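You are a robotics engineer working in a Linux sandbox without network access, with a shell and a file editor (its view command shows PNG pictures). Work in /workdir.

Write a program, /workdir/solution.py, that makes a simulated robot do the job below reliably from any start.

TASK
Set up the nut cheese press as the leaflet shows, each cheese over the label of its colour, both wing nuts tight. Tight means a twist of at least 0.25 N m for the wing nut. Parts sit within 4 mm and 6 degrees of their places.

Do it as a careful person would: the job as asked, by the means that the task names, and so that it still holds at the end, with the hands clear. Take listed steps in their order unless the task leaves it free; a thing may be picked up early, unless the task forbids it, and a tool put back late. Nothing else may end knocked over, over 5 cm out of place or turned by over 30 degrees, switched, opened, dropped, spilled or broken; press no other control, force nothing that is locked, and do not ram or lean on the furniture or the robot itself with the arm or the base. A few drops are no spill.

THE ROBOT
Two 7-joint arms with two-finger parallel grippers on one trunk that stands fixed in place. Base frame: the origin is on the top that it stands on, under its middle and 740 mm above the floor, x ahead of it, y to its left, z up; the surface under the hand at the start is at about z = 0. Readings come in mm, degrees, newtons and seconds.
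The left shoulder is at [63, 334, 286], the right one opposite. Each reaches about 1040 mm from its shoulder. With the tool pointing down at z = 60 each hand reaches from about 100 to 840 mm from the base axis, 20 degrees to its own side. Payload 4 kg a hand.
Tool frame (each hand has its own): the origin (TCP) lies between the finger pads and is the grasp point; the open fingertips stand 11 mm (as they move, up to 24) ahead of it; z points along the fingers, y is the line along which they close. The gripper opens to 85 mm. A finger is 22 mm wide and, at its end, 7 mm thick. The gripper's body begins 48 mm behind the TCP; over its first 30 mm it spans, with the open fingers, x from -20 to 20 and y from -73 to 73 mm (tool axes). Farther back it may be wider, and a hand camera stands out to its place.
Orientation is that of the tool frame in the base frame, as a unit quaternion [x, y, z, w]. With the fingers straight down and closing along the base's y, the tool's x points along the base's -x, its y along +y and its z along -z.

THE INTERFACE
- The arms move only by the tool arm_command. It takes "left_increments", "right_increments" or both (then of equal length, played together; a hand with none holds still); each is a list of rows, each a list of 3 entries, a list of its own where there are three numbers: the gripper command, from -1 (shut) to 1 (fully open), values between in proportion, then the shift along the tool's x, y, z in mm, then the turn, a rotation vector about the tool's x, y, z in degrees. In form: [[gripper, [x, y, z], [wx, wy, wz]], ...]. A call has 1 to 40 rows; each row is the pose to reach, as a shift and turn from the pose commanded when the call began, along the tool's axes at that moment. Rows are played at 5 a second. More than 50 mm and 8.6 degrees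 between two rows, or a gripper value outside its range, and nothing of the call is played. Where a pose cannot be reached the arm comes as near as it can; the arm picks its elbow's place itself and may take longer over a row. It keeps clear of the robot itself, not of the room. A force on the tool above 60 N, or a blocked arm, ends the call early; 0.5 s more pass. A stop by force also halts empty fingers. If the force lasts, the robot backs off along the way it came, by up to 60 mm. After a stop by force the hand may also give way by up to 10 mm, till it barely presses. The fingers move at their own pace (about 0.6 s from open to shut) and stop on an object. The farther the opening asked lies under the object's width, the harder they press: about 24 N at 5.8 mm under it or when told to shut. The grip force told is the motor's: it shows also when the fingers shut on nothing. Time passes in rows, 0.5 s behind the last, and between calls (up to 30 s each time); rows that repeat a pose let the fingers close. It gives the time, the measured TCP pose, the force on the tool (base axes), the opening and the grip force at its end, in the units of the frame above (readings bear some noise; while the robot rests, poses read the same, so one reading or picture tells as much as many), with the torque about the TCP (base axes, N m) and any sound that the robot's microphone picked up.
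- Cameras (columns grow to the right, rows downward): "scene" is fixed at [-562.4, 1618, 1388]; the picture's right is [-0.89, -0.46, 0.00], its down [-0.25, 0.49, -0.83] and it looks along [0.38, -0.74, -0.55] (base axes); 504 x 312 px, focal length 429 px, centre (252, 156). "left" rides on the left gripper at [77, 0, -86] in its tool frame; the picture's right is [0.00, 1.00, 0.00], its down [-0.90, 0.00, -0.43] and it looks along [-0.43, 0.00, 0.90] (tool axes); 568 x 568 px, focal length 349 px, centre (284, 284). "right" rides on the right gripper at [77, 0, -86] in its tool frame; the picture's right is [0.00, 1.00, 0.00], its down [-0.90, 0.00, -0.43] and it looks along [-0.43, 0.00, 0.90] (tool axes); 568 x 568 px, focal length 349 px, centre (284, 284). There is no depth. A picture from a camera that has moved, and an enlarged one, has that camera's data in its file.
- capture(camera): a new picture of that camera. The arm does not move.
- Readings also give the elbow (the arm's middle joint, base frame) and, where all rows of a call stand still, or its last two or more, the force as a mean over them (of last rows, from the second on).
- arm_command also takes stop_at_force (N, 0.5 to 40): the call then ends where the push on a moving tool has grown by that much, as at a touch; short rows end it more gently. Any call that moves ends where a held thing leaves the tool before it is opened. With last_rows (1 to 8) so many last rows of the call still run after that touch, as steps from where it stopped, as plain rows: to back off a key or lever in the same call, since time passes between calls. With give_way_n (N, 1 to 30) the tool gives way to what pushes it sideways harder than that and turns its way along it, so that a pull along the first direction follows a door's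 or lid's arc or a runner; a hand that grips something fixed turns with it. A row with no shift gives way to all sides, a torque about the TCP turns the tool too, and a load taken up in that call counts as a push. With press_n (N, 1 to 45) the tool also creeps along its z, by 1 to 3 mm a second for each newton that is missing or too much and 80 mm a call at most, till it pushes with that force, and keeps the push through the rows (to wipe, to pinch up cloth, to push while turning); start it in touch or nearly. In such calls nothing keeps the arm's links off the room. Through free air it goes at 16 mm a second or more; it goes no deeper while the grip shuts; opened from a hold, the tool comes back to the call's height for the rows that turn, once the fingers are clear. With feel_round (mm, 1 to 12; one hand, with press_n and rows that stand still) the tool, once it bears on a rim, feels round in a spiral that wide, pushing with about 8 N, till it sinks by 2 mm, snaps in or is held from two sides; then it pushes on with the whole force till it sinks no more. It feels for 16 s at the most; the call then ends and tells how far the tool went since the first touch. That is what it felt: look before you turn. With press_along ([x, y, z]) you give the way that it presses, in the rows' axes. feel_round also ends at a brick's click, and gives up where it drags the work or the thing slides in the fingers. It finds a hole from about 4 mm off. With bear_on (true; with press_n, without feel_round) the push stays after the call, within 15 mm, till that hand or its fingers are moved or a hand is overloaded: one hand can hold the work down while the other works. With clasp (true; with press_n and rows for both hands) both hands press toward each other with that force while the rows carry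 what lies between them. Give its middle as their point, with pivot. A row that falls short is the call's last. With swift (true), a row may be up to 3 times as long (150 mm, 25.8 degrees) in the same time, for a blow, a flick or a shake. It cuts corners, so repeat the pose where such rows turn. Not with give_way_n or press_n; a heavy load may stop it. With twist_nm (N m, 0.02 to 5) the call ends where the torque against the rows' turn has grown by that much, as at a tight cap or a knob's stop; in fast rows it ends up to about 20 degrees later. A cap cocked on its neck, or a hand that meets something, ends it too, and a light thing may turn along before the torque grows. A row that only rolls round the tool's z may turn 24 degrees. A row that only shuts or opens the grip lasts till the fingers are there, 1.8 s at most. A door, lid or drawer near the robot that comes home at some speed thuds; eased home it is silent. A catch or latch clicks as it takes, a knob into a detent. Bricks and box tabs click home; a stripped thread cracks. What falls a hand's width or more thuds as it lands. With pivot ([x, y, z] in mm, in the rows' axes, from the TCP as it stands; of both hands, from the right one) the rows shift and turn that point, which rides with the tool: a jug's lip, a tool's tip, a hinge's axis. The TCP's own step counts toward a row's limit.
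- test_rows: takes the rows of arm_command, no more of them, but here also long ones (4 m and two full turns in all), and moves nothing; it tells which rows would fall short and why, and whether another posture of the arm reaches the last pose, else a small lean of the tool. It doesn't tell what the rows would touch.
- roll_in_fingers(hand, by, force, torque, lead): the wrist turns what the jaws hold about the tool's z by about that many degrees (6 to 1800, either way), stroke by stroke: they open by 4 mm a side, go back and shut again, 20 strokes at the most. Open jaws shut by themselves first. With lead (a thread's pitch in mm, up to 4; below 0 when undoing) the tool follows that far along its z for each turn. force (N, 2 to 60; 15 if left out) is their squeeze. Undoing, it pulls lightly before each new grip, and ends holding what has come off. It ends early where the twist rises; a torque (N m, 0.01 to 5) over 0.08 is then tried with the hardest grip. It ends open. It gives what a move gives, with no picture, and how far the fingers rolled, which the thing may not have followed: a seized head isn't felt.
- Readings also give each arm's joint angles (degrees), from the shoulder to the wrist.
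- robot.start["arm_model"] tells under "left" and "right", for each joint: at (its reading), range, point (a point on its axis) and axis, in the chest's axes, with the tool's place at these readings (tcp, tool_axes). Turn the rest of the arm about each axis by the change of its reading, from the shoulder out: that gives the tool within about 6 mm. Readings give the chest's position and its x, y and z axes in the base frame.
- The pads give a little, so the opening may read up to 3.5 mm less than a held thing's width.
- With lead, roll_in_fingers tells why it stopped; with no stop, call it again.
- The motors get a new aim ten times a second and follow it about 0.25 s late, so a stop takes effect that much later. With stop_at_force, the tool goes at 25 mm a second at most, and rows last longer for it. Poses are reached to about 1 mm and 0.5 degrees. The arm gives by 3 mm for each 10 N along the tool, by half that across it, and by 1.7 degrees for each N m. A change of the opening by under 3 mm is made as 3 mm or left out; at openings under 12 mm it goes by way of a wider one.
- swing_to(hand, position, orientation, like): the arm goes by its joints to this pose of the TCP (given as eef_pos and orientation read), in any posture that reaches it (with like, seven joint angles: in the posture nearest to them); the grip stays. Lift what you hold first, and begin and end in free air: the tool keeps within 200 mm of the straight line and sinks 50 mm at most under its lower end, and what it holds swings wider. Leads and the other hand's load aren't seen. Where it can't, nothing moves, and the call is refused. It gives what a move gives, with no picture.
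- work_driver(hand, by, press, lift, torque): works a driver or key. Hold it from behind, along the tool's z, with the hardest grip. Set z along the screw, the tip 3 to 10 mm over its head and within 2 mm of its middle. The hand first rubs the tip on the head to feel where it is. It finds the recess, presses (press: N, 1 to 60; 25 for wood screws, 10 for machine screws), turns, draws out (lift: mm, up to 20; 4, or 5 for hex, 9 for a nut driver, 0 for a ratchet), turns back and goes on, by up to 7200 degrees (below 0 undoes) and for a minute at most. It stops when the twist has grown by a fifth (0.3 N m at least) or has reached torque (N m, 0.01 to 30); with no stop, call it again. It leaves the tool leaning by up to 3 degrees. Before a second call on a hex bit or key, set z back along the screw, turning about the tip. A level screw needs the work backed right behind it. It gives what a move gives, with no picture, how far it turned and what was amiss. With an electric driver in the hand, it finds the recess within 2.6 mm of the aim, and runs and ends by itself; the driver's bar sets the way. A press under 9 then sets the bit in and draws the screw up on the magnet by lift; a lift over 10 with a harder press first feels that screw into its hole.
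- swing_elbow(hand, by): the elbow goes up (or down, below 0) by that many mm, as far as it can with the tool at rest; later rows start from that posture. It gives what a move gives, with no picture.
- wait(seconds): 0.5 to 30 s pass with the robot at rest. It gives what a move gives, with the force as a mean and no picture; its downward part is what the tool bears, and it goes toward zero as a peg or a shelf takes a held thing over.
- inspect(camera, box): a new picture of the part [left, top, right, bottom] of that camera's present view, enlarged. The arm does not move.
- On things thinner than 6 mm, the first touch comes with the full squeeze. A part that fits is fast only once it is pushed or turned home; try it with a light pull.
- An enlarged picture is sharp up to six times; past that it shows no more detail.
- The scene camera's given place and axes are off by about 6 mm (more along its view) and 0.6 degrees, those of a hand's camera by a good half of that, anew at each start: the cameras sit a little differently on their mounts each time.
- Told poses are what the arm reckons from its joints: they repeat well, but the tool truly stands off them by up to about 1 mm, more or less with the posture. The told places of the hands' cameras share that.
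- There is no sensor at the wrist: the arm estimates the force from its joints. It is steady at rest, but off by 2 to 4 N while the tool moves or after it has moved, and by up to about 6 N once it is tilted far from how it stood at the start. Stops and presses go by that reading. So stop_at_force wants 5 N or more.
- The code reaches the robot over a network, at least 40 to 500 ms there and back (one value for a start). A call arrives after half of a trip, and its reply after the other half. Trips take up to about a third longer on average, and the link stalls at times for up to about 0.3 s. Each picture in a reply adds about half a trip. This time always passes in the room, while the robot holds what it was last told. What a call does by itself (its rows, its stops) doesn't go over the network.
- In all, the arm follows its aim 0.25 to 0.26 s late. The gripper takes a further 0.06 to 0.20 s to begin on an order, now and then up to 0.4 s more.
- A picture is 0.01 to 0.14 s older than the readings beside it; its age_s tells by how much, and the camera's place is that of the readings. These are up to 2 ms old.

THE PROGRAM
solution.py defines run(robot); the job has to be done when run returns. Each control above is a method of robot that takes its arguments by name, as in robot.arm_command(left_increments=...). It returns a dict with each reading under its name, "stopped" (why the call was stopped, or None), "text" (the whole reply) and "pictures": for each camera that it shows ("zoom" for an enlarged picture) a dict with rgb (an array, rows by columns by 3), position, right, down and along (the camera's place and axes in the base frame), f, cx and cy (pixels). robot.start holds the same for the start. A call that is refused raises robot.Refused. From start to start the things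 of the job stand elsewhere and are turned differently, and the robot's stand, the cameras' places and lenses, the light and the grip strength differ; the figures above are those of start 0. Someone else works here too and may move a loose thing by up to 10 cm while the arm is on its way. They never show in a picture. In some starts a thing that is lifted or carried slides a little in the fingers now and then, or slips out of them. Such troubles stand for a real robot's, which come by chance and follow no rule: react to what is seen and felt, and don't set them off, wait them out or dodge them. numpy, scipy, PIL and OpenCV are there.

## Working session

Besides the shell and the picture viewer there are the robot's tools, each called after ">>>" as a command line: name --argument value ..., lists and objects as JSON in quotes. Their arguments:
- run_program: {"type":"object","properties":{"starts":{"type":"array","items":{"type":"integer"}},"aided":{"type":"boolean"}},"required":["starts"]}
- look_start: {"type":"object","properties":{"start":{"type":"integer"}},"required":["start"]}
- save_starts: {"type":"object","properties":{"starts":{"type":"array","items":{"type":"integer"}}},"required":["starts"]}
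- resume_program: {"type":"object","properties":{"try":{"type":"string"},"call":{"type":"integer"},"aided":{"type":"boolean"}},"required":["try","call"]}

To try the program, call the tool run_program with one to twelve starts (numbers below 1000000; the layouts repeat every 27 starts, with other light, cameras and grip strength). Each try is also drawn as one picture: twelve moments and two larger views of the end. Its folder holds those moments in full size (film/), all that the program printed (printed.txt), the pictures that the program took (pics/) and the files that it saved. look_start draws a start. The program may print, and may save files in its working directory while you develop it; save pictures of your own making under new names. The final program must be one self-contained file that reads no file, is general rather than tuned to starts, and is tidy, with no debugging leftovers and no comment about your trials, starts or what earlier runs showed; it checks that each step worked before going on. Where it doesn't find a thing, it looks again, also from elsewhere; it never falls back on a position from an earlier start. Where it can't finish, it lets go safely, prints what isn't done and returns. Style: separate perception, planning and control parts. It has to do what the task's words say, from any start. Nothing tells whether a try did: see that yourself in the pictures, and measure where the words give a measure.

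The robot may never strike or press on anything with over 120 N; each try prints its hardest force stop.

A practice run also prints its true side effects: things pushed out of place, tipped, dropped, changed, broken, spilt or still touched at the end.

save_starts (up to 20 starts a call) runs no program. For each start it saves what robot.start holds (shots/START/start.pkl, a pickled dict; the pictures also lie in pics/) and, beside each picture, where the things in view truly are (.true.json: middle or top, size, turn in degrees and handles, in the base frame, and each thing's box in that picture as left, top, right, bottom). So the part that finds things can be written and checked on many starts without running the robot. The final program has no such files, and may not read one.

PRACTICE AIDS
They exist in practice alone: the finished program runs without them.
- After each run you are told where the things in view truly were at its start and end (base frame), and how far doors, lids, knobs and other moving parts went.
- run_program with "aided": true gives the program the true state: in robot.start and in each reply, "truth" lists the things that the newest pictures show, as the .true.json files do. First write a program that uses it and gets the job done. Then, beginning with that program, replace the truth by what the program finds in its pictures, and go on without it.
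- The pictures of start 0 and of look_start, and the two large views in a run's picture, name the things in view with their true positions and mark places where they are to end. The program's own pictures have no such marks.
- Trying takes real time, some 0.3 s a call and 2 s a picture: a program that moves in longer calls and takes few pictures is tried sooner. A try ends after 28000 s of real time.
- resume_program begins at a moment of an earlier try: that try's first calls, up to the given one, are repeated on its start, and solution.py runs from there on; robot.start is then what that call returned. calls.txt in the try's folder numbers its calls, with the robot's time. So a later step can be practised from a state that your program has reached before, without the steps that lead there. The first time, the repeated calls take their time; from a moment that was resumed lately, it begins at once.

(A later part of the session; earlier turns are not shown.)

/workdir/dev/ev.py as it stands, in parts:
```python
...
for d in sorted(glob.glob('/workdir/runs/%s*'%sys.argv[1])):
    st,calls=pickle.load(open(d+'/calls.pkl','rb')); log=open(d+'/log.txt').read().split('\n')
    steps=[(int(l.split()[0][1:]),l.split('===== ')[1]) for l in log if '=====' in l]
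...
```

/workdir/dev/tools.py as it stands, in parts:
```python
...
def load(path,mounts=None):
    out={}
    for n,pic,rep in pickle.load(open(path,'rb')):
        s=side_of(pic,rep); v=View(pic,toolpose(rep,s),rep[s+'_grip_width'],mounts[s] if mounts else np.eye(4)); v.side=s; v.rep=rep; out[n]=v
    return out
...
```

```bash
cd /workdir; cat dev/src/7_job.py
```

```text
# =========================================================================================== job

class PressMoved(Mishap):
    """The press has to be found anew."""


class GiveUp(Exception):
    """The job cannot be finished."""


class Seat(collections.namedtuple('Seat', 'base place entry')):
    """Where a part goes: the part that it is aligned with, its place in that part's frame, and how far above
    that place it first meets its guide."""

    @property
    def pose(self):
        return levelled(self.base.pose @ rigid(self.place))


# Stances from which each hand surveys its side of the counter, further ones for what those don't show,
# the areas that it searches, and what it is to find there.
SURVEYS = {'left': [(450, -10, 280, 0, 0, 10), (270, -20, 200, 0, 0, -10), (410, 280, 265, 90, 0, 0),
                    (385, 290, 200, 170, 0, 0), (350, 280, 135, 250, 0, 0)],
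           'right': [(420, -340, 265, 70, 0, 0), (420, -360, 265, 170, 0, 0), (380, -330, 195, 270, 0, 0),
                     (340, -320, 135, 200, 0, 0)]}
SECOND_LOOKS = {'left': [(440, 380, 220, 200, 0, 0), (450, 170, 220, 120, 0, 0), (420, -40, 250, 60, 0, 0),
                         (260, 40, 230, 20, 0, 0)],
                'right': [(450, -440, 200, 150, 0, 0), (450, -220, 200, 230, 0, 0), (430, 0, 250, 290, 0, 0),
                          (260, -90, 230, 330, 0, 0)]}
AREAS = {'left': [(170, -180), (560, 480)], 'right': [(170, -570), (600, 200)]}
PARTS = {'left': [('drip pan', PAN, 1), ('slab', SLAB, 1), ('drain plate', PLATE, 3), ('mould', MOULD, 3)],
         'right': [('bar', BAR, 1), ('plunger', PLUNGER, 3), ('cheese', CHEESE, 3), ('spring', SPRING, 2),
                   ('wing nut', NUT, 2)]}

# Before a part goes on a rod it is held to one side, so that the camera sees the rod's end.
ASIDE = {BAR: (0, 34, 0), SPRING: (-8, 12, -8), NUT: (-8, 14, -8)}
NUT_START, PITCH = 153.7, 1.25
TWIST, PROOF_TWIST = 0.45, 0.35     # N m: to tighten a nut with, and to try it with afterwards


class Job:
    def __init__(self, robot):
        self.left, self.right = Arm(robot, 'left'), Arm(robot, 'right')
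        self.scene = Scene()
        self.labels, self.tight = None, []

    @property
    def slab(self):
        return self.scene.press[0]

    # ---- getting about

    def travel(self, arm, goal, opening=None):
        """Take the hand and its load to the goal, with room for the load to slide down in the fingers."""
        other = self.right if arm is self.left else self.left
        if abs(other.pose[1, 3] - goal[1, 3]) < 280 and abs(other.pose[1, 3]) < 370:
            self.park(other)
        if not arm.load:
            arm.unwind()
        opening = arm.opening if opening is None else opening
        extra = apply(inverse(arm.hold), arm.load.shape.skin) + 7 * UP if arm.load else hand_points(round(opening))
        route = plan_route(self.scene.terrain(arm.load), arm.side, arm.aim, goal,
                           np.vstack([hand_points(round(arm.width)), extra]), arm.load is not None)
        stopped = arm.play(route, [arm.opening] * min(2, len(route) - 1) + [opening] * max(1, len(route) - 2))
        if stopped or (arm.load and not arm.holding):
            raise Mishap(stopped or f'the {arm.load.name} slipped out')
        if np.linalg.norm((arm.pose - goal)[:3, 3]) > 12:
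            raise Mishap('the arm has fallen short')
        arm.raise_elbow()

    def look_from(self, arm, poses):
        """Views from the poses, or from as near to them as the hand gets."""
        views = []
        for pose in poses:
            try:
                self.travel(arm, pose, 85)
            except Mishap as mishap:
                self.recover(mishap)
            views.append(arm.look())
        return views

    def park(self, arm):
        yaw = np.clip(arm.yaw, 60, 300)
        self.travel(arm, hand_pose((420, 380 * np.sign(SHOULDERS[arm.side][1]), 230, yaw, 0, 0)))

    def arm_for(self, thing):
        """The arm whose side the thing belongs to, unless it lies too far over on the other."""
        on_the_left = any(shape is thing.shape for _, shape, _ in PARTS['left'])
        return self.left if thing.middle[1] > (-150 if on_the_left else 170) else self.right

    # ---- finding things

    def survey(self):
        """Find all the parts and read the labels."""
        middle_views = []
        for arm, shapes in ((self.left, (PLATE, MOULD)), (self.right, (CHEESE, PLUNGER))):
            area, views = AREAS[arm.side], self.look_from(arm, map(hand_pose, SURVEYS[arm.side]))
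            arm.mount = calibrate(views[-4:], shapes, area)
            for view in views:
                view.set_mount(arm.mount)
            middle_views = middle_views or views[:2]
            self.scene.add_tray(views, (370, 300 * np.sign(SHOULDERS[arm.side][1])) + np.array([[-90], [90]]),
                                with_rails=arm is self.right)
            for thorough in (False, True):
                missing = [name for name, shape, count in PARTS[arm.side] if not self.scene.discover(
                    name, shape, count, views + middle_views * (shape is SPRING), area, thorough)]
                if missing and not thorough:
                    views = views[-2:] + self.look_from(arm, map(hand_pose, SECOND_LOOKS[arm.side]))
            if missing:
                raise GiveUp(f'I cannot find every {missing[0]}')
        self.scene.press = self.scene.all(SLAB)
        self.labels = read_labels(self.slab, middle_views[1:], [])
        if self.labels is None:
            fronts = [hand_pose((*self.slab.middle[:2] - (75, aside), 190, 20, 0, -10)) for aside in (-50, 50)]
            self.labels = read_labels(self.slab, self.look_from(self.left, fronts), self.scene.besides(self.slab))
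        log('labels', self.labels, [t.tint for t in self.scene.all(CHEESE)])  #DEV
        if self.labels is None:
            raise GiveUp('I cannot read the labels')

    def outlooks(self, thing):
        """Views in which to search for a thing, each set with the area to search; from near at first, then all over."""
        for height, reach in ((150, 120), (250, 240)):
            arm = self.arm_for(thing)
            poses = viewpoints(self.scene.terrain(), arm.side, thing.middle, thing.middle[2] / 3 + height, arm.yaw)
            if poses:
                yield self.look_from(arm, poses), thing.middle[:2] + np.array([[-reach], [reach]])
        for arm in sorted((self.left, self.right), key=lambda arm: arm is not self.arm_for(thing)):
            for stance in SECOND_LOOKS[arm.side]:
                poses = viewpoints(self.scene.terrain(), arm.side, stance[:2], stance[2], arm.yaw)
                if poses:
                    yield self.look_from(arm, poses), stance[:2] + np.array([[-160], [160]])

    def relocate(self, thing, seat=None):
        """Look for a thing that is not where it was; tell whether it turns out to sit on the seat."""
        for views, area in self.outlooks(thing):
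            if seat and self.scene.sits(thing, seat.pose, views):
                return True
            if self.scene.seek(thing, views, area):
                return False
        raise GiveUp(f'I have lost the {thing.name}')

    def sight_rods(self, arm):
        """Correct the place and the turn of the press from a near view of each rod's end."""
        def over(rod):
            return hand_pose((*apply(self.slab.pose, (rod, 0, ROD_TOP + 40)), np.clip(arm.yaw, 90, 270), 0, 0))

        for _ in range(2):
            if all(self.scene.follow_rod(*self.look_from(arm, [over(rod)])) for rod in RODS[::-1]):
                break
            self.relocate(self.slab)

    def sight(self, seat, part, view):
        """Correct the place of the seat from a picture of it; a long part in the hand hides too much for fine work.

        The part that bears the seat has some play, so the aim is drawn a little toward its due place on the slab.
        """
        if part.shape in ASIDE and self.scene.follow_rod(view):
            return
        slab_seen = self.scene.follow(self.slab, [view], trust=3 * (part.shape in (PAN, BAR)))
        due = seat.pose
        if seat.base is not self.slab and self.scene.follow(seat.base, [view]):
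            pull = 0.7 * slab_seen * (due - seat.pose)[:3, 3]
            self.scene.move(self.slab, shifted(self.slab.pose, unit(pull) * min(np.linalg.norm(pull), 0.8)))
        elif not slab_seen:
            raise PressMoved('the press is not where it was')

    # ---- taking and placing

    def take(self, arm, part, grip, destinations):
        """Grasp the part so that it can be let go at one of the destinations; tell whether there is room for that."""
        sought = []
        for _ in range(4):
            terrain = ROOM if part in self.scene.press else self.scene.terrain(part)
            tool = plan_grasp(terrain, arm.side, part, grip, destinations, arm.yaw)
            if tool is None:
                return False
            hold, before = inverse(part.pose) @ tool, part.middle
            self.travel(arm, shifted(tool, max(60, part.shape.radius) * UP), grip.approach)
            view = arm.look()
            if not self.scene.follow(part, [view]):
                raise (PressMoved if part in self.scene.press else Mishap)(f'the {part.name} is not where it was')
            strays = [stray for stray in self.scene.strays(view) if stray not in sought]
            for stray in strays:
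                self.relocate(stray)
            sought += strays
            if not strays and np.linalg.norm(part.middle - before) < 3:
                break
        else:
            raise Mishap('things do not stay in their places')
        tool = part.pose @ hold
        gap = (tool - arm.pose)[:3, 3]
        arm.play(arm.line(nudged(arm.aim, gap + 26 * UP, turn_of(tool @ inverse(arm.pose))[2] * UP)))
        gap = (tool - arm.pose)[:3, 3]
        if arm.lower(-gap[2], gap[:2], step=5) and arm.pose[2, 3] > tool[2, 3] + 2:
            raise Mishap(f'the fingers met something at the {part.name}')
        if not arm.close_on(part, grip):
            raise Mishap(f'the fingers missed the {part.name}')
        return True

    def look_at_load(self, arm):
        """See how the load sits in the fingers.  Returns the view."""
        part, view = arm.load, arm.look()
        if not arm.holding:
            raise Mishap(f'the {part.name} slipped out')
        seen = as_held(part, view, self.scene.besides(part))
        log('held', part.name, seen.fit, arm.pose[:3, :3].T @ (seen.middle - part.middle), turn_of(inverse(part.pose) @ seen.pose), truth_gap(seen))  #DEV
        if seen.fit < 0.3:
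            raise Mishap(f'I cannot make out the {part.name} in the fingers')
        part.fit = seen.fit
        if seen.fit > GOOD_FIT:
            part.pose, arm.hold = seen.pose, inverse(seen.pose) @ arm.pose
        return view

    def carry(self, arm, seat):
        """Bring the load upright over its seat, and look at both."""
        part = arm.load
        for _ in range(3 if part.shape in ASIDE else 2):
            destination, yaw = self.release_pose(arm, part, seat), arm.yaw
            if part.shape is NUT:
                yaw = bearing(destination[:3, 3] - SHOULDERS[arm.side]) + 270
            tool = plan_release(self.scene.terrain(part), arm.side, part.shape, arm.grip, destination, arm.hold, yaw)
            if tool is None:
                raise Mishap(f'the {part.name} cannot be set down as it is held')
            above = seat.pose[2, 3] + seat.entry + CLEARANCE - destination[2, 3]
            self.travel(arm, shifted(tool @ rigid(ASIDE.get(part.shape, (0, 0, 0))), above * UP))
            self.sight(seat, part, self.look_at_load(arm))
            if lean_of(part.pose) < (1.2 if part.shape is BAR else 2.5):
                break

    @staticmethod
    def release_pose(arm, part, seat):
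        """Where the part is let go: one that goes into a mould when the fingers are just over the rim, a nut
        turned so that the wrist is free to go on by half a turn."""
        if part.shape is NUT:
            return rigid(seat.pose[:3, 3], (bearing(seat.pose[:3, 3] - SHOULDERS[arm.side]) + 90) * UP)
        if seat.base.shape is MOULD:
            grip = GRIPS[part.shape]
            tips = apply(arm.hold, hand_points(round(grip.width)))[:, 2].min() if arm.load else grip.tips[0]
            return shifted(seat.pose, max(0, seat.entry - tips + 1.5) * UP)
        return seat.pose

    def align(self, arm, seat):
        """Bring the load from over its seat to just above the guide."""
        part = arm.load
        turn = wrapped(bearing(seat.pose[:3, 0]) - bearing(part.pose[:3, 0]), 180) * (part.shape in (PAN, BAR))
        for above in (CLEARANCE, 5)[part.shape not in ASIDE:]:
            gap = (seat.pose - part.pose)[:3, 3] + (seat.entry + above) * UP
            arm.play(arm.line(nudged(arm.aim, gap, turn * UP), 20))
            turn = 0
        log('entry', (seat.pose - part.pose)[:3, 3], wrapped(bearing(seat.pose[:3, 0]) - bearing(part.pose[:3, 0]), 180))  #DEV

    @staticmethod
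    def sink(arm, goal, step):
        """Lower the load gently to a pose right under it.  Returns by how much it has stopped short."""
        gap = (goal - arm.load.pose)[:3, 3]
        arm.lower(-gap[2], gap[:2], step)
        log('seat', arm.load.name, (goal - arm.load.pose)[:3, 3], arm.force)  #DEV
        return (arm.load.pose - goal)[2, 3]

    def insert(self, arm, seat, attempt):
        """Lower the load into its guide; tell whether it is in far enough to be let go.

        If it stops short it may have been pushed up in the fingers, so it is looked at and lowered once more.
        """
        part, tolerance = arm.load, min(4, seat.entry / 2.4)

        def is_down():
            return (part.pose - self.release_pose(arm, part, seat))[2, 3] <= tolerance

        def depth():
            return seat.entry - (part.pose - seat.pose)[2, 3]

        for retry in range(2):
            goal = self.release_pose(arm, part, seat)
            self.sink(arm, shifted(goal, -2 * np.allclose(goal, seat.pose) * UP), 5 if seat.entry > 20 else 3)
            if not is_down() and not retry:
                self.look_at_load(arm)
            if is_down() or depth() < 3:
                break
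        if not is_down() and attempt and part.shape is not CHEESE:
            arm.feel_in(10)
        return is_down() or depth() > 12

    def thread_bar(self, arm, seat, attempt):
        """Work the bar down the rods, keeping it level; tell whether it is far enough down to be let go.

        If an end stays on top of its rod, the next attempt is aimed a little to one side, turning about the other.
        """
        bar, goal, reach = arm.load, shifted(seat.pose, (seat.entry - 10) * UP), 3
        for _ in range(4):
            if self.sink(arm, goal, 4) > 4:
                arm.feel_in(8, reach)
            self.look_at_load(arm)
            low, high = sorted(apply(bar.pose, grid(RODS, [0], [0])), key=lambda end: end[2])
            log('ends', low[2], high[2])  #DEV
            if not BAR_SEAT + 4 < high[2] < ROD_TOP - 5:
                break
            arm.play(arm.line(nudged(arm.aim, 0, righting(bar.pose), apply(inverse(arm.hold), BAR.middle))))
            goal, reach = shifted(bar.pose, (BAR_SEAT - 2 - bar.pose[2, 3]) * UP), 1.5
        if low[2] < ROD_TOP - 5 <= high[2]:
            turn = 0.45 * (attempt + 1) * (-1) ** attempt
            self.scene.move(self.slab, nudged(self.slab.pose, 0, turn * UP, apply(inverse(self.slab.pose), low)))
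        return high[2] < ROD_TOP - 12

    def start_nut(self, arm, seat, attempt):
        """Set the nut on its rod and give it half a turn; tell whether the thread has taken."""
        self.sink(arm, shifted(seat.pose, -2 * UP), 3)
        if attempt > 1:
            arm.feel_in(8)
        turns = [nudged(arm.aim, 0, -turn * UP, inverse(arm.hold)[:3, 3]) for turn in np.linspace(7.5, 180, 24)]
        arm.play(turns, press_n=5, twist_nm=TWIST)
        return arm.tug()

    def put(self, arm, seat):
        """Put the load on its seat and let go.  One that does not show plainly in the fingers gets one attempt."""
        part = arm.load
        engage = {BAR: self.thread_bar, NUT: self.start_nut}.get(part.shape, self.insert)
        for attempt in range(4):
            self.carry(arm, seat)
            self.align(arm, seat)
            if engage(arm, seat, attempt):
                return arm.let_go()
            if part.fit < GOOD_FIT:
                break
        raise Mishap(f'the {part.name} does not go on')

    def set_aside(self, arm, spots=None):
        """Stand the load on one of the spots, or on a free place nearby."""
        part, terrain = arm.load, self.scene.terrain(arm.load)
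        for lift, spot in itertools.product((0, 4, 10), spots or free_spots(terrain, part)):
            tool = plan_release(terrain, arm.side, part.shape, arm.grip, shifted(spot, lift * UP), arm.hold, arm.yaw)
            if tool is not None:
                self.travel(arm, shifted(tool, CLEARANCE * UP))
                arm.lower(CLEARANCE + 3)
                return arm.let_go()
        raise Mishap(f'I find no place for the {part.name}')

    def back_off(self, arm):
        """After a mishap: get the hand free and empty."""
        if arm.holding and arm.load not in self.scene.press:
            with contextlib.suppress(Mishap):
                return self.set_aside(arm)
            if arm.holding:
                arm.lower(arm.load.pose[2, 3])
        if arm.load:
            arm.let_go(30)
        else:
            arm.play(arm.line(shifted(arm.aim, 30 * UP), 15))

    def shift_aside(self, part):
        """Move a part to a free place; tell whether the fingers have room for that."""
        arm = self.arm_for(part)
        try:
            for part.pose, grip, spots in makeshifts(self.scene, arm.side, part):
                if self.take(arm, part, grip, spots):
                    self.look_at_load(arm)
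                    self.set_aside(arm, spots)
                    return True
            return False
        except Mishap as mishap:
            self.recover(mishap)
            self.relocate(part)
            return True

    def make_room(self, part, seat):
        """Deal with a part that cannot be taken as it has to be held: if it would be but for its loose
        neighbours, move one of those, and else the part itself."""
        arm, neighbours = self.arm_for(part), self.scene.neighbours(part)
        alone, goals = self.scene.terrain(part, *neighbours), [self.release_pose(arm, part, seat)]
        hemmed_in = (not unhandy(part)
                     and plan_grasp(alone, arm.side, part, GRIPS[part.shape], goals, arm.yaw) is not None)
        if not any(map(self.shift_aside, [*neighbours, part] if hemmed_in else [part, *neighbours])):
            raise Mishap(f'the fingers have no room at the {part.name}')

    def attempt(self, part, seat, again):
        """One go at getting the part on its seat; tell whether it sits there.

        After a go that failed the part has to be looked for, and a long one may have pushed the press.
        """
        if again and self.relocate(part, part.shape is not NUT and seat):
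            return True
        arm = self.arm_for(part)
        if part.shape is BAR or (again and part.shape is PAN):
            self.sight_rods(arm)
        if unhandy(part) or not self.take(arm, part, GRIPS[part.shape], [self.release_pose(arm, part, seat)]):
            self.make_room(part, seat)
            return False
        self.put(arm, seat)
        return part.shape is NUT or self.scene.sits(part, seat.pose, [arm.look()])

    def install(self, part, seat):
        """Get the part on its seat, whatever befalls it on the way."""
        log('=====', part.name)  #DEV
        for attempt in range(10):
            try:
                if self.attempt(part, seat, again=attempt > 0):
                    part.pose = part.pose if part.shape is NUT else seat.pose
                    return self.scene.press.append(part)
            except Mishap as mishap:
                self.recover(mishap)
        raise GiveUp(f'the {part.name} will not go into its place')

    def recover(self, mishap):
        print('Trying again:', mishap)
        log('MISHAP', mishap)  #DEV
        for arm in (self.left, self.right):
            if arm.load or arm.pose[2, 3] < 200:
                self.back_off(arm)
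        if isinstance(mishap, PressMoved):
            self.relocate(self.slab)

    def install_each(self, shape, seats):
        """Fill the seats, each with the nearest loose part of the shape.  Returns the parts."""
        for seat in seats:
            loose = [thing for thing in self.scene.all(shape) if thing not in self.scene.press]
            self.install(min(loose, key=lambda thing: np.linalg.norm(thing.middle - seat.pose[:3, 3])), seat)
        return self.scene.press[-len(seats):]

    # ---- the wing nuts

    @staticmethod
    def regrip(arm, nut, turn_back=0, shift=(0, 0, 0)):
        """Open the fingers wider than the wings, turn back, and take hold of the nut again."""
        arm.load = None
        arm.play([arm.aim] + arm.roll(-turn_back, 15, shift), GRIPS[NUT].release)
        arm.raise_elbow()
        if not arm.close_on(nut, GRIPS[NUT]):
            raise Mishap('the fingers missed the wing nut')

    def screw(self, nut, strokes):
        """Turn a nut down by so many half turns at the most; tell whether it has come tight.

        A hand that is off the rod's axis is dragged across by twice that much in a half turn, which shows
        how to centre it for the next.  A rise of the twist counts only if a slow turn in a fresh grip meets it too.
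        """
        arm, drag, tight = self.right, np.zeros(3), False
        nut.pose = levelled(nut.pose)
        if not self.take(arm, nut, GRIPS[NUT], [nut.pose]):
            raise Mishap('the wing nut is out of reach')
        for _ in range(strokes):
            if wrist_turn(arm.aim, arm.side) < 150:
                self.regrip(arm, nut, 180, drag * (0.4, 0.4, 0))
            start, near_seat = arm.pose, nut.pose[2, 3] < NUT_START - 5
            by = min(180, wrist_turn(arm.aim, arm.side) - 90)
            log('nut', nut.pose[:3, 3], bearing(nut.pose[:3, 0]), drag)  #DEV
            resisted = arm.play(arm.roll(by, 7.5 if near_seat else 15, sink=PITCH * by / 360), twist_nm=TWIST)
            drag = (arm.pose - start)[:3, 3] * (by > 150 and not resisted)
            if resisted:
                self.regrip(arm, nut)
                tight = 'torque' in (arm.play(arm.roll(15, 1.5), twist_nm=PROOF_TWIST) or '')
                if tight:
                    break
        arm.let_go()
        if tight and nut.pose[2, 3] > NUT_START - 3:
            raise Mishap('the wing nut sticks before it is down')
        return tight

    def tighten(self, nuts):
        """Turn the nuts down by turns, so that the bar stays level, till both are tight."""
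        for strokes, nut in itertools.product((10, 8, 8, 8, 8), nuts):
            try:
                if nut not in self.tight and self.screw(nut, strokes):
                    self.tight.append(nut)
            except Mishap as mishap:
                self.recover(mishap)
        if len(self.tight) < len(nuts):
            raise GiveUp('a wing nut does not come tight')

    # ---- the leaflet's steps

    def assemble(self):
        self.survey()
        slab, cheeses = self.slab, matched(self.scene.all(CHEESE), self.labels)
        pan, = self.install_each(PAN, [Seat(slab, (0, 0, 19), 4.2)])
        plates = self.install_each(PLATE, [Seat(pan, (x, 0, 4.3), 3.3) for x in SLOTS])
        moulds = self.install_each(MOULD, [Seat(plate, (0, 0, 8), 6) for plate in plates])
        for cheese, mould in zip(cheeses, moulds):
            self.install(cheese, Seat(mould, (0, 0, 6), 42))
        self.install_each(PLUNGER, [Seat(mould, (0, 0, 30), 18) for mould in moulds])
        self.install_each(BAR, [Seat(slab, (0, 0, BAR_SEAT), ROD_TOP - BAR_SEAT)])
        self.install_each(SPRING, [Seat(slab, (x, 0, 117), ROD_TOP - 117) for x in RODS])
        nuts = self.install_each(NUT, [Seat(slab, (x, 0, NUT_START), ROD_TOP - NUT_START) for x in RODS])
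        self.tighten(nuts[::-1])

    def stand_clear(self):
        """Empty both hands, and then take them away from the work."""
        loaded = [arm for arm in (self.left, self.right) if arm.load]
        for step, arms in ((self.back_off, loaded), (self.park, (self.left, self.right))):
            for arm in arms:
                with contextlib.suppress(Mishap):
                    step(arm)

    def undone(self):
        loose = [thing.name for thing in self.scene.besides(*self.scene.press)] if self.labels is not None else ['all']
        return f'parts not in place: {", ".join(loose) or "none"}; wing nuts not tight: {2 - len(self.tight)}'


def run(robot):
    job = Job(robot)
    try:
        job.assemble()
        print('The press is set up, with both wing nuts tight.')
    except (GiveUp, Mishap) as reason:
        print(f'Not done, as {reason} ({job.undone()})')
    finally:
        job.stand_clear()
```

```bash
cd /workdir; cat dev/harness.py; python - <<'E'
import pickle
s,c=pickle.load(open('runs/040_start115/calls.pkl','rb'))
for i,x in enumerate(c):
    print(i+1,type(x), [type(y) for y in x] if not isinstance(x,dict) else list(x)[:5]); 
    if i>1: break
for i,x in enumerate(c):
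    for y in (x if not isinstance(x,dict) else [x]):
        if isinstance(y,dict) and 'right_joint angles' in y: print(i+1,y['right_joint angles'])
E
```

```text
# ---------------------------------------------------------------- development harness
import pickle, time, traceback
np.set_printoptions(precision=2, suppress=True, linewidth=250)
_LOG = []; _CALLS = []; _T0 = time.time()
def _fmt(a):
    if isinstance(a, float): return '%.2f' % a
    if isinstance(a, (tuple, list)): return '(' + ' '.join(map(_fmt, a)) + ')'
    return str(a).replace('\n', '')
def log(*a):
    _LOG.append('#%d ' % len(_CALLS) + ' '.join(map(_fmt, a)))
    if ECHO: print(_LOG[-1])
ECHO = False
def log_move(arm, reply, n, guards):
    s = arm.side; p = np.array(reply[s + '_eef_pos'])
    pose = rigid(p, Rotation.from_quat(reply[s + '_orientation']).as_rotvec(degrees=True))
    log('   %s t=%.1f n=%d' % (s[0], reply['time_s'], n), stance_of(pose, s).round(1), 'e', p - arm.aim[:3, 3], turn_of(pose @ inverse(arm.aim)).round(1),
        'w', reply[s + '_grip_width'], reply[s + '_gripper_force'], 'F', np.array(reply[s + '_force']), 'Tz', reply[s + '_ft_torque'][2],
        'sw %.0f q7 %.0f' % (swivel_of(np.array(reply[s + '_elbow']), pose, s), reply[s + '_joint angles'][6]), ' '.join(guards),
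        *[l for l in reply['text'].split('\n') if l and not l.startswith(('time', 'left', 'right', 'chest', 'truth'))])
_TRUTH = []; _CAP = 1800
def truth_gap(thing):
    key = {'cheese': 'nut cheese', 'drip pan': 'pan'}.get(thing.name, thing.name)
    items = [t for t in _TRUTH if key in t['name']]
    if not items: return ''
    t = min(items, key=lambda t: np.linalg.norm(thing.middle - t['centre']))
    return '| err %s tilt %s' % ((thing.middle - t['centre']).round(1), t['tilt'])
_STATES = {}; _JOB = []
_job_init = Job.__init__
def _init(self, robot):
    _job_init(self, robot); _JOB[:] = [self]
Job.__init__ = _init
def _snapshot():
    job = _JOB[0]; sc = job.scene; names = {id(v): k for k, v in globals().items() if isinstance(v, Shape)}
    pack = lambda t: (t.name, names[id(t.shape)], t.pose.copy(), t.fit, t.tint)
    return dict(things=[pack(t) for t in sc.things], fixtures=[pack(t) for t in sc.fixtures], press=[sc.things.index(t) for t in sc.press], labels=job.labels,
                arms={a.side: dict(mount=a.mount, aim=a.aim, pose=a.pose, opening=a.opening, width=a.width, hold=a.hold, grip=a.grip and tuple(a.grip), load=sc.things.index(a.load) if a.load else None) for a in (job.left, job.right)})
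class _Recorder:
    def __init__(self, robot): self.robot, self.start, self.Refused = robot, robot.start, robot.Refused
    def __getattr__(self, name):
        def call(**kw):
            try: r = getattr(self.robot, name)(**kw)
            except self.Refused as e:
                _CALLS.append((name, kw, {'refused': str(e)})); raise
            if name == 'capture': _TRUTH[:] = r.get('truth') or []; _STATES[len(_CALLS) + 1] = _snapshot()
            keep = dict(r); keep['pictures'] = {k: {**v, 'rgb': cv2.imencode('.png', np.ascontiguousarray(v['rgb']))[1]} for k, v in (r.get('pictures') or {}).items()}
            _CALLS.append((name, kw, keep))
            if (r.get('time_s') or 0) > _CAP: raise RuntimeError('time cap')
            return r
        return call
_run = run
def run(robot):
    try: _run(_Recorder(robot))
    except Exception:
        log(traceback.format_exc()); print(traceback.format_exc()[-600:])
    log('real %.0f s' % (time.time() - _T0))
    open('log.txt', 'w').write('\n'.join(_LOG) + '\n')
    pickle.dump(({k: v for k, v in robot.start.items() if k != 'pictures'}, _CALLS), open('calls.pkl', 'wb'))
    pickle.dump(_STATES, open('states.pkl', 'wb'))
1 <class 'tuple'> [<class 'str'>, <class 'dict'>, <class 'dict'>]
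2 <class 'tuple'> [<class 'str'>, <class 'dict'>, <class 'dict'>]
3 <class 'tuple'> [<class 'str'>, <class 'dict'>, <class 'dict'>]
1 [104.2, -41.2, 67.1, 101.3, 37.7, 95.9, 141.2]
3 [104.2, -41.3, 67.1, 101.3, 37.7, 95.9, 141.2]
5 [104.2, -41.2, 67.1, 101.3, 37.7, 95.9, 141.2]
7 [104.2, -41.3, 67.1, 101.3, 37.7, 95.9, 141.2]
9 [104.2, -41.3, 67.1, 101.3, 37.7, 95.9, 141.2]
11 [88.1, -14.5, 85.1, 101.5, 14.8, 80.1, 174.3]
12 [88.1, -14.6, 85.0, 101.5, 14.8, 80.1, 174.3]
13 [88.1, -14.6, 85.0, 101.5, 14.8, 80.1, 174.2]
14 [88.1, -14.6, 85.0, 101.5, 14.8, 80.1, 174.3]
15 [88.9, -15.8, 84.5, 101.9, 16.0, 79.9, 172.7]
16 [101.5, -1.4, 114.6, 101.8, 1.2, 77.7, 18.6]
17 [109.4, 22.3, 112.0, 104.8, -20.7, 84.3, 12.4]
18 [25.6, -0.8, 0.0, 103.1, -0.1, 77.9, -25.3]
19 [11.2, 9.6, 15.2, 104.3, -2.6, 66.4, -105.4]
21 [-1.2, 9.6, 4.6, 104.1, -0.9, 66.0, -4.3]
23 [-5.8, 10.1, -6.5, 118.5, 1.8, 51.3, 88.2]
25 [2.0, 12.5, 0.0, 130.7, 0.4, 36.6, 17.4]
27 [2.0, 12.5, 0.0, 130.8, 0.4, 36.5, 17.4]
29 [2.0, 12.5, 0.0, 130.8, 0.4, 36.4, 17.4]
30 [2.0, 12.5, 0.0, 130.8, 0.4, 36.5, 17.4]
31 [2.0, 12.5, 0.0, 130.8, 0.4, 36.5, 17.4]
32 [2.0, 12.5, 0.0, 130.8, 0.4, 36.5, 17.4]
33 [2.0, 12.5, 0.0, 130.8, 0.4, 36.5, 17.4]
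```

```bash
cd /workdir; cat dev/src/1_geometry.py dev/src/2_shapes.py
```

```text
"""Set up the nut cheese press.

The parts go on in the leaflet's order: drip pan, drain plates, moulds, cheeses (each over its label),
plungers, bar, springs and wing nuts.  The program has five sections:

  shapes      the geometry of the parts and of the hand
  perception  finds the parts by fitting their edges to the hand cameras' pictures
  planning    chooses grasps and paths on a height map of what has been found
  control     moves the arms, with guarded approaches
  job         the steps of the leaflet, each checked before the next begins

Lengths are in mm, angles in degrees, poses are 4 x 4 matrices in the base frame.
"""
import collections
import contextlib
import copy
import functools
import itertools

import cv2
import numpy as np
from scipy.linalg import block_diag
from scipy.optimize import linear_sum_assignment
from scipy.spatial import cKDTree
from scipy.spatial.transform import Rotation

UP = np.array([0.0, 0.0, 1.0])


def rigid(position=(0, 0, 0), turn=(0, 0, 0)):
    """The pose with this position and rotation vector."""
    pose = np.eye(4)
    pose[:3, :3] = cv2.Rodrigues(np.radians(np.asarray(turn, float)))[0]
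    pose[:3, 3] = position
    return pose


def inverse(pose):
    return np.linalg.inv(pose)


def apply(pose, points):
    return np.asarray(points, float) @ pose[:3, :3].T + pose[:3, 3]


def turn_of(pose):
    return Rotation.from_matrix(pose[:3, :3]).as_rotvec(degrees=True)


def shifted(pose, by):
    return rigid(by) @ pose


def nudged(pose, by, turn, about=(0, 0, 0)):
    """The pose shifted, and turned in the base frame about one of its own points."""
    pivot = apply(pose, about)
    return rigid(pivot + by, turn) @ rigid(-pivot) @ pose


def bearing(vector):
    return np.degrees(np.arctan2(vector[1], vector[0]))


def levelled(pose):
    """The pose set upright, with the same place and bearing."""
    return rigid(pose[:3, 3], bearing(pose[:3, 0]) * UP)


def wrapped(angle, period=360):
    return (angle + period / 2) % period - period / 2


def lean_of(pose):
    """The angle between the pose's z axis and the vertical."""
    return np.degrees(np.arccos(np.clip(pose[2, 2], -1, 1)))


def righting(pose):
    """The shortest turn that sets the pose upright."""
    return unit(np.cross(pose[:3, 2], UP)) * lean_of(pose)


def unit(vectors):
    return vectors / (np.linalg.norm(vectors, axis=-1, keepdims=True) + 1e-12)


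def grid(*axes):
    return np.stack(np.meshgrid(*axes, indexing='ij'), -1).reshape(-1, len(axes))


def spread(reach, step):
    """Evenly spaced values from -reach to reach, zero among them."""
    count = int(np.ceil(reach / step - 1e-9))
    return np.linspace(-reach, reach, 2 * count + 1)


# ======================================================================================== shapes

class Solid:
    """A profile of (radius, height) corners swept round a rectangular core; with no core it is round.

    `edges` picks the corners that show as edges in a picture, `walls` the upright sides that show
    as outlines of a round solid.
    """
    CELL = 0.25

    def __init__(self, profile, edges=(), walls=(), core=(0, 0), at=(0, 0, 0), turn=(0, 0, 0)):
        self.profile = np.array(profile, float)
        self.edges, self.walls, self.core = edges, walls, np.array(core, float)
        self.pose = rigid(at, turn)
        self.to_local = inverse(self.pose)
        self.low = self.profile.min(0) - 1
        cells = np.round((self.profile - self.low) / self.CELL).astype(np.int32)
        section = np.zeros(cells.max(0)[::-1] + 5, np.uint8)
        cv2.fillPoly(section, [cells], 1)
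        section[:, :5] = section[:, 4:5] * (self.profile[:, 0].min() == 0)
        self.section = cv2.erode(section, np.ones((3, 3), np.uint8)) > 0

    def contains(self, points):
        local = apply(self.to_local, points)
        beyond = np.maximum(np.abs(local[:, :2]) - self.core, 0)
        rows, columns = self.section.shape
        column = np.clip((np.hypot(*beyond.T) - self.low[0]) / self.CELL + 0.5, 0, columns - 1)
        row = np.clip((local[:, 2] - self.low[1]) / self.CELL + 0.5, 0, rows - 1)
        return self.section[row.astype(int), column.astype(int)]

    def loop(self, radius, height, step):
        """Points and tangents of the closed line through one corner of the profile."""
        points, tangents = [], []
        arcs = int(np.ceil(radius * np.pi / 2 / step))
        for quarter, signs in enumerate([(1, 1), (-1, 1), (-1, -1), (1, -1)]):
            corner = self.core * signs
            for angle in (quarter + (np.arange(arcs) + 0.5) / max(arcs, 1)) * np.pi / 2:
                points.append(corner + radius * np.array([np.cos(angle), np.sin(angle)]))
                tangents.append((-np.sin(angle), np.cos(angle)))
            out = np.array([(0, 1), (-1, 0), (0, -1), (1, 0)][quarter])
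            along, length = np.array([-out[1], out[0]]), 2 * self.core[quarter % 2]
            count = int(np.ceil(length / step))
            for k in range(count):
                points.append(corner + radius * out + along * length * (k + 0.5) / count)
                tangents.append(along)
        if not points:
            return np.zeros((0, 3)), np.zeros((0, 3))
        points = np.column_stack([points, np.full(len(points), height)])
        return apply(self.pose, points), np.array(tangents) @ self.pose[:3, :2].T

    def creases(self):
        for radius, height in self.profile[list(self.edges)]:
            yield self.loop(radius, height, np.clip(0.14 * (radius + self.core.max()), 1.2, 5))

    def outlines(self, eye):
        """Points and tangents of the lines where the round walls turn away from the eye."""
        x, y, _ = apply(self.to_local, eye)
        for wall in self.walls:
            (radius, bottom), (_, top) = self.profile[wall:wall + 2]
            if np.hypot(x, y) < 1.5 * radius:
                continue
            count = int(np.clip(abs(top - bottom) / 2.5, 2, 20))
            heights = bottom + (top - bottom) * (np.arange(count) + 0.5) / count
            for side in (-1, 1):
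                angle = np.arctan2(y, x) + side * np.arccos(radius / np.hypot(x, y))
                line = grid([radius * np.cos(angle)], [radius * np.sin(angle)], heights)
                yield apply(self.pose, line), np.tile(self.pose[:3, 2], (count, 1))

    def skin(self, step):
        """Points all over the surface."""
        points = []
        for a, b in zip(self.profile, np.roll(self.profile, -1, 0)):
            for corner in np.linspace(a, b, int(np.linalg.norm(b - a) / step) + 2)[:-1]:
                points.append(self.loop(*corner, step)[0])
        if self.profile[:, 0].min() == 0:
            heights = self.profile[self.profile[:, 0] == 0, 1]
            points.append(apply(self.pose, grid(*(spread(half, step) for half in self.core), heights)))
        return np.vstack(points)


class Slice(Solid):
    """A thin slice along the axis of a round solid, such as a pair of wings."""

    def __init__(self, profile, thickness):
        super().__init__(profile)
        self.half = thickness / 2

    def contains(self, points):
        return super().contains(points) & (np.abs(points[:, 1]) < self.half - self.CELL)

    def creases(self, step=1.6):
        for a, b, (x, y) in ((a, b, signs) for a, b in zip(self.profile, self.profile[1:])
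                             for signs in grid((-1, 1), (-self.half, self.half))):
            ends = np.array([(x * a[0], y, a[1]), (x * b[0], y, b[1])])
            points = np.linspace(*ends, 2 * int(np.ceil(np.linalg.norm(b - a) / step)) + 1)[1::2]
            yield points, np.tile(unit(ends[1] - ends[0]), (len(points), 1))

    def skin(self, step):
        return np.vstack([points for points, _ in self.creases(min(step, 1.6))])


def block(x, y, z, edges=(), rounding=0.5, turn=(0, 0, 0)):
    """A box over three (from, to) ranges, turned about its middle."""
    middle, half = np.mean([x, y, z], 1), np.abs(np.diff([x, y, z])[:, 0]) / 2
    profile = [(0, -half[2]), (rounding, -half[2]), (rounding, half[2]), (0, half[2])]
    return Solid(profile, edges, core=half[:2] - rounding, at=middle, turn=turn)


def line(radius, height, core=(0, 0), at=(0, 0, 0)):
    """An edge with no substance of its own, such as the rim of a hole."""
    return Solid([(radius, height)], edges=[0], core=core, at=at)


class Shape:
    """Solids in one frame, with its origin in the middle of the underside.

    `paint` are points that show its colour, `symmetry` is the turn after which it looks the same (0 if it is
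    round), and `falls` are the rolls in which it can lie when it has tipped over.
    """

    def __init__(self, solids, colour=None, paint=None, symmetry=0, falls=()):
        self.solids, self.colour, self.paint, self.symmetry = solids, colour, paint, symmetry
        self.skin = np.vstack([solid.skin(4.0) for solid in solids])
        self.low, self.high = self.skin.min(0) - 0.5, self.skin.max(0) + 0.5
        self.height = self.skin[:, 2].max()
        self.middle = np.array([0, 0, self.height / 2])
        self.radius = np.hypot(*self.skin[:, :2].T).max()
        self.creases = [crease for solid in solids for crease in solid.creases()]
        rolled = [rigid(turn=(roll, 0, 0)) @ rigid(-self.middle) for roll in (0, *falls)]
        self.rests = [shifted(pose, -apply(pose, self.skin)[:, 2].min() * UP) for pose in rolled]

    def fine_skin(self):
        return np.vstack([solid.skin(1.4) for solid in self.solids])

    def contains(self, points):
        inside = np.all((points > self.low) & (points < self.high), axis=1)
        near = points[inside]
        inside[inside] = np.any([solid.contains(near) for solid in self.solids], axis=0)
        return inside

    def edges(self, eye):
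        lines = self.creases + [outline for solid in self.solids for outline in solid.outlines(eye)]
        return np.vstack([points for points, _ in lines]), np.vstack([tangents for _, tangents in lines])


def ring(radius, height, count=12):
    angles = np.arange(count) * 2 * np.pi / count
    return np.column_stack([radius * np.cos(angles), radius * np.sin(angles), np.full(count, height)])


SLOTS = (-65.5, 0.0, 65.5)      # along the pan: its three rings, and the slab's three labels
RODS = (-116.0, 116.0)          # along the slab
ROD_TOP, BAR_SEAT = 155.5, 101.3
TRAY_FLOOR = 4.0

TRAY = Shape(
    [Solid([(0, 0), (12, 0), (12, 13), (5, 13), (5, TRAY_FLOOR), (0, TRAY_FLOOR)], edges=[2], core=(137, 127.5))],
    'grey', grid(spread(120, 40), spread(120, 40), [TRAY_FLOOR]), symmetry=180)
RAILS = Shape([block((84, 136), (y - 4, y + 4), (TRAY_FLOOR, 16)) for y in (-60, 60)])    # on the bar's tray
SLAB = Shape(
    [Solid([(0, 0), (10, 0), (10, 23.2), (4, 23.2), (4, 19), (0, 19)], edges=[1, 2], core=(120, 42)),
     line(0.5, 22, core=(104.5, 39.5)), line(0.5, 19.1, core=(102.5, 37.5))]
    + [Solid([(0, 19), (7, 19), (7, 26.5), (4, 26.5), (4, 154), (3, ROD_TOP), (0, ROD_TOP)],
             edges=[2, 5], walls=[3], at=(x, 0, 0)) for x in RODS],
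    'grey', grid(spread(90, 30), spread(30, 30), [19]), symmetry=180)
ROD = Shape(
    [Solid([(0, 120), (4, 120), (4, 154), (3, ROD_TOP), (0, ROD_TOP)], edges=[2, 3], walls=[1])],
    'grey', ring(1.5, ROD_TOP))
PAN = Shape(
    [Solid([(0, 0), (6, 0), (7.7, 17.1), (5.4, 17.1), (4, 4), (0, 4)], edges=[2, 3], core=(95, 30))]
    + [Solid([(27.3, 4), (30.3, 4), (30.3, 7.6), (27.3, 7.6)], edges=[2, 3], at=(x, 0, 0)) for x in SLOTS],
    'grey', grid(spread(80, 20), spread(20, 20), [4]), symmetry=180)
PLATE = Shape(
    [Solid([(0, 0), (27, 0), (27, 8), (22.3, 8), (22.3, 12), (20.7, 14), (0, 14)], edges=[1, 2, 3, 4, 5])],
    'blue', np.vstack([ring(19, 14), ring(25, 8), ring(21, 0)]), falls=[180])
MOULD = Shape(
    [Solid([(23, 0), (27, 0), (27, 47.5), (23, 47.5)], edges=[1, 2, 3], walls=[1])],
    'grey', ring(25, 47.5), falls=[90])
CHEESE = Shape(
    [Solid([(0, 0), (19.6, 0), (22.1, 2.8), (22.1, 21.3), (19.6, 24), (0, 24)], edges=[2, 3, 4], walls=[2])],
    'cheese', np.vstack([ring(8, 24), ring(16, 24), ring(12, 0)]), falls=[90])
PLUNGER = Shape(
    [Solid([(0, 0), (21.5, 0), (22.5, 1.2), (22.5, 12.2), (11, 13), (11, 38.2), (10.2, 39.6), (0, 39.6)],
           edges=[2, 3, 4, 6], walls=[2, 4])],
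    'wood', np.vstack([ring(6, 40), ring(18, 13), ring(12, 0)]), falls=[90, 113])
BAR = Shape(
    [Solid([(0, 0), (3, 0), (3, 15.4), (0, 15.4)], edges=[1, 2], core=(126, 13))]
    + [line(4.7, 15.7, at=(x, 0, 0)) for x in RODS],
    'wood', grid(spread(105, 15), spread(10, 10), [16]), symmetry=180)
SPRING = Shape(
    [Solid([(4.9, 1), (8, 1), (8, 28.4), (4.9, 28.4)], edges=[1, 2, 3], walls=[1])],
    'red', ring(6.5, 28.4), falls=[90])
NUT = Shape(
    [Solid([(4.4, 0), (8.8, 0), (8.8, 11.3), (4.4, 11.3)], edges=[1, 2, 3], walls=[1]),
     Slice([(8, 2.6), (14.5, 3.8), (20.5, 16.1), (18.2, 20.8), (12.8, 20.3), (8, 12)], 3.6)],
    'grey', ring(6.6, 11.3), symmetry=180, falls=[90, 127])


def fingertip(opening):
    """How far the fingertips stand ahead of the TCP: they swing forward as they close."""
    return np.sqrt(57.15 ** 2 - (opening / 2 - 5) ** 2) - 32.1


@functools.lru_cache(maxsize=None)
def hand_shape(opening):
    """The gripper with its wrist and camera, in the tool frame."""
    half, tip = opening / 2, fingertip(opening)
    solids = [block((-20, 20), (-42, 42), (-90, -55), rounding=5),
              Solid([(0, -260), (46, -260), (46, -140), (38, -135), (38, -78), (0, -78)]),
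              block((30, 62), (-13, 13), (-135, -105)), block((62, 100), (-14, 14), (-120, -80)),
              block((-58, -32), (-20, 20), (-125, -85)), block((40, 85), (-45, 45), (-175, -140))]
    for side in (-1, 1):
        def limb(width, inner, outer, back, front):
            return block((-width / 2, width / 2), (side * inner, side * outer), (back, front))

        def link(width, thickness, a, b):
            (y, z), (dy, dz) = np.add(a, b) / 2, np.subtract(b, a)
            length = np.hypot(dy, dz) / 2 + thickness / 3
            return block((-width / 2, width / 2), (side * y - thickness / 2, side * y + thickness / 2),
                         (z - length, z + length), turn=(-side * bearing((dz, dy)), 0, 0))

        solids += [limb(22, half, half + 7.5, tip - 38, tip), limb(15, half + 6, half + 13, tip - 40, tip - 7),
                   limb(27, half + 3, half + 30, tip - 56, tip - 39),
                   link(39, 13, (13, -77), (half + 8, tip - 45)),
                   link(27, 13, (half + 25, tip - 51), (55 + half / 6, 2 * tip - 109))]
    return Shape(solids)
```

```bash
cd /workdir; for f in runs/03[3-9]_start*/log.txt; do grep -H " held drip pan" $f | head -2 | cut -c1-170; done | awk '{print}' | sed 's#runs/##; s#/log.txt##' | head -90
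```

```text
033_start8:#11 held drip pan 0.60 [ 0.11  0.03 -1.69] [ 0.   -0.47 -0.04] | err [ 0.8  0.7 -1.5] tilt 15
037_start100:#25 held drip pan 0.64 [ 0.53 -0.13  1.29] [ 0.    0.49 -0.  ] 
037_start101:#26 held drip pan 0.64 [-0.03 -0.12  0.4 ] [0.   0.51 0.  ] 
037_start102:#25 held drip pan 0.64 [-0.52  0.09  2.49] [ 0.    0.13 -0.  ] 
037_start103:#26 held drip pan 0.66 [ 0.69 -0.42 -0.2 ] [0.   0.25 0.  ] 
037_start103:#29 held drip pan 0.66 [ 0.09  0.22 -0.02] [0.   0.86 0.  ] 
037_start104:#26 held drip pan 0.64 [ 0.31  0.23 -0.03] [-0.    0.86 -0.  ] 
037_start105:#25 held drip pan 0.62 [-0.39  0.23 -0.01] [-0.    0.59 -0.  ] 
037_start106:#26 held drip pan 0.62 [-0.   -0.13  0.25] [-0.   -0.03  0.  ] 
037_start107:#26 held drip pan 0.66 [-0.11  0.21  0.11] [ 0.    0.56 -0.  ] 
037_start108:#26 held drip pan 0.63 [ 0.1   0.01 -0.33] [-0.    0.12 -0.  ] 
037_start108:#29 held drip pan 0.59 [-0.49 -0.1   1.54] [ 0.   -0.34  0.  ] 
037_start109:#26 held drip pan 0.63 [-0.19  0.2  -0.59] [-0.    0.11  0.  ] 
037_start110:#27 held drip pan 0.66 [-0.38  0.06 -0.04] [-0.    0.48 -0.  ] 
037_start111:#26 held drip pan 0.61 [-0.22  0.16  1.36] [ 0.   -0.71  0.  ] 
039_start112:#25 held drip pan 0.70 [-0.39  0.27  0.05] [-0.    0.12  0.  ] 
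039_start113:#26 held drip pan 0.70 [ 0.23 -0.09  0.04] [ 0.   0.2 -0. ] 
039_start114:#37 held drip pan 0.59 [ 0.2  -0.42 -0.32] [ 0.   -0.22 -0.  ] 
039_start114:#40 held drip pan 0.59 [-0.59  0.    1.47] [-0.    0.03  0.  ] 
039_start115:#33 held drip pan 0.74 [-0.14 -0.27  0.25] [0.   0.27 0.  ] 
039_start116:#26 held drip pan 0.64 [0.41 0.29 0.19] [0.   0.21 0.  ] 
039_start116:#29 held drip pan 0.66 [-0.18  0.15  0.34] [0.   0.85 0.  ] 
039_start117:#26 held drip pan 0.64 [-0.27  0.15  0.24] [0.   0.18 0.  ] 
039_start118:#26 held drip pan 0.57 [30.74 -0.02  2.91] [-1.12 -1.31 -0.12] 
039_start118:#29 held drip pan 0.63 [ 0.34  0.08 -0.14] [-0.    0.39  0.01] 
039_start119:#26 held drip pan 0.68 [0.51 0.06 2.57] [ 0.   -0.14 -0.  ] 
039_start119:#29 held drip pan 0.64 [-0.82  0.19  1.75] [-0.    0.03  0.  ] 
039_start120:#26 held drip pan 0.71 [ 0.11  0.15 -0.36] [0.   0.18 0.  ] 
039_start121:#25 held drip pan 0.64 [-0.03  0.16 -0.04] [-0.   -0.28 -0.  ] 
039_start122:#26 held drip pan 0.68 [ 0.26  0.43 -0.51] [-0.    0.21  0.  ] 
039_start123:#27 held drip pan 0.64 [ 0.09  0.19 -0.32] [0.   0.29 0.  ] 
039_start123:#30 held drip pan 0.63 [-0.42  0.03  1.56] [-0.   -0.48 -0.  ] 
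```

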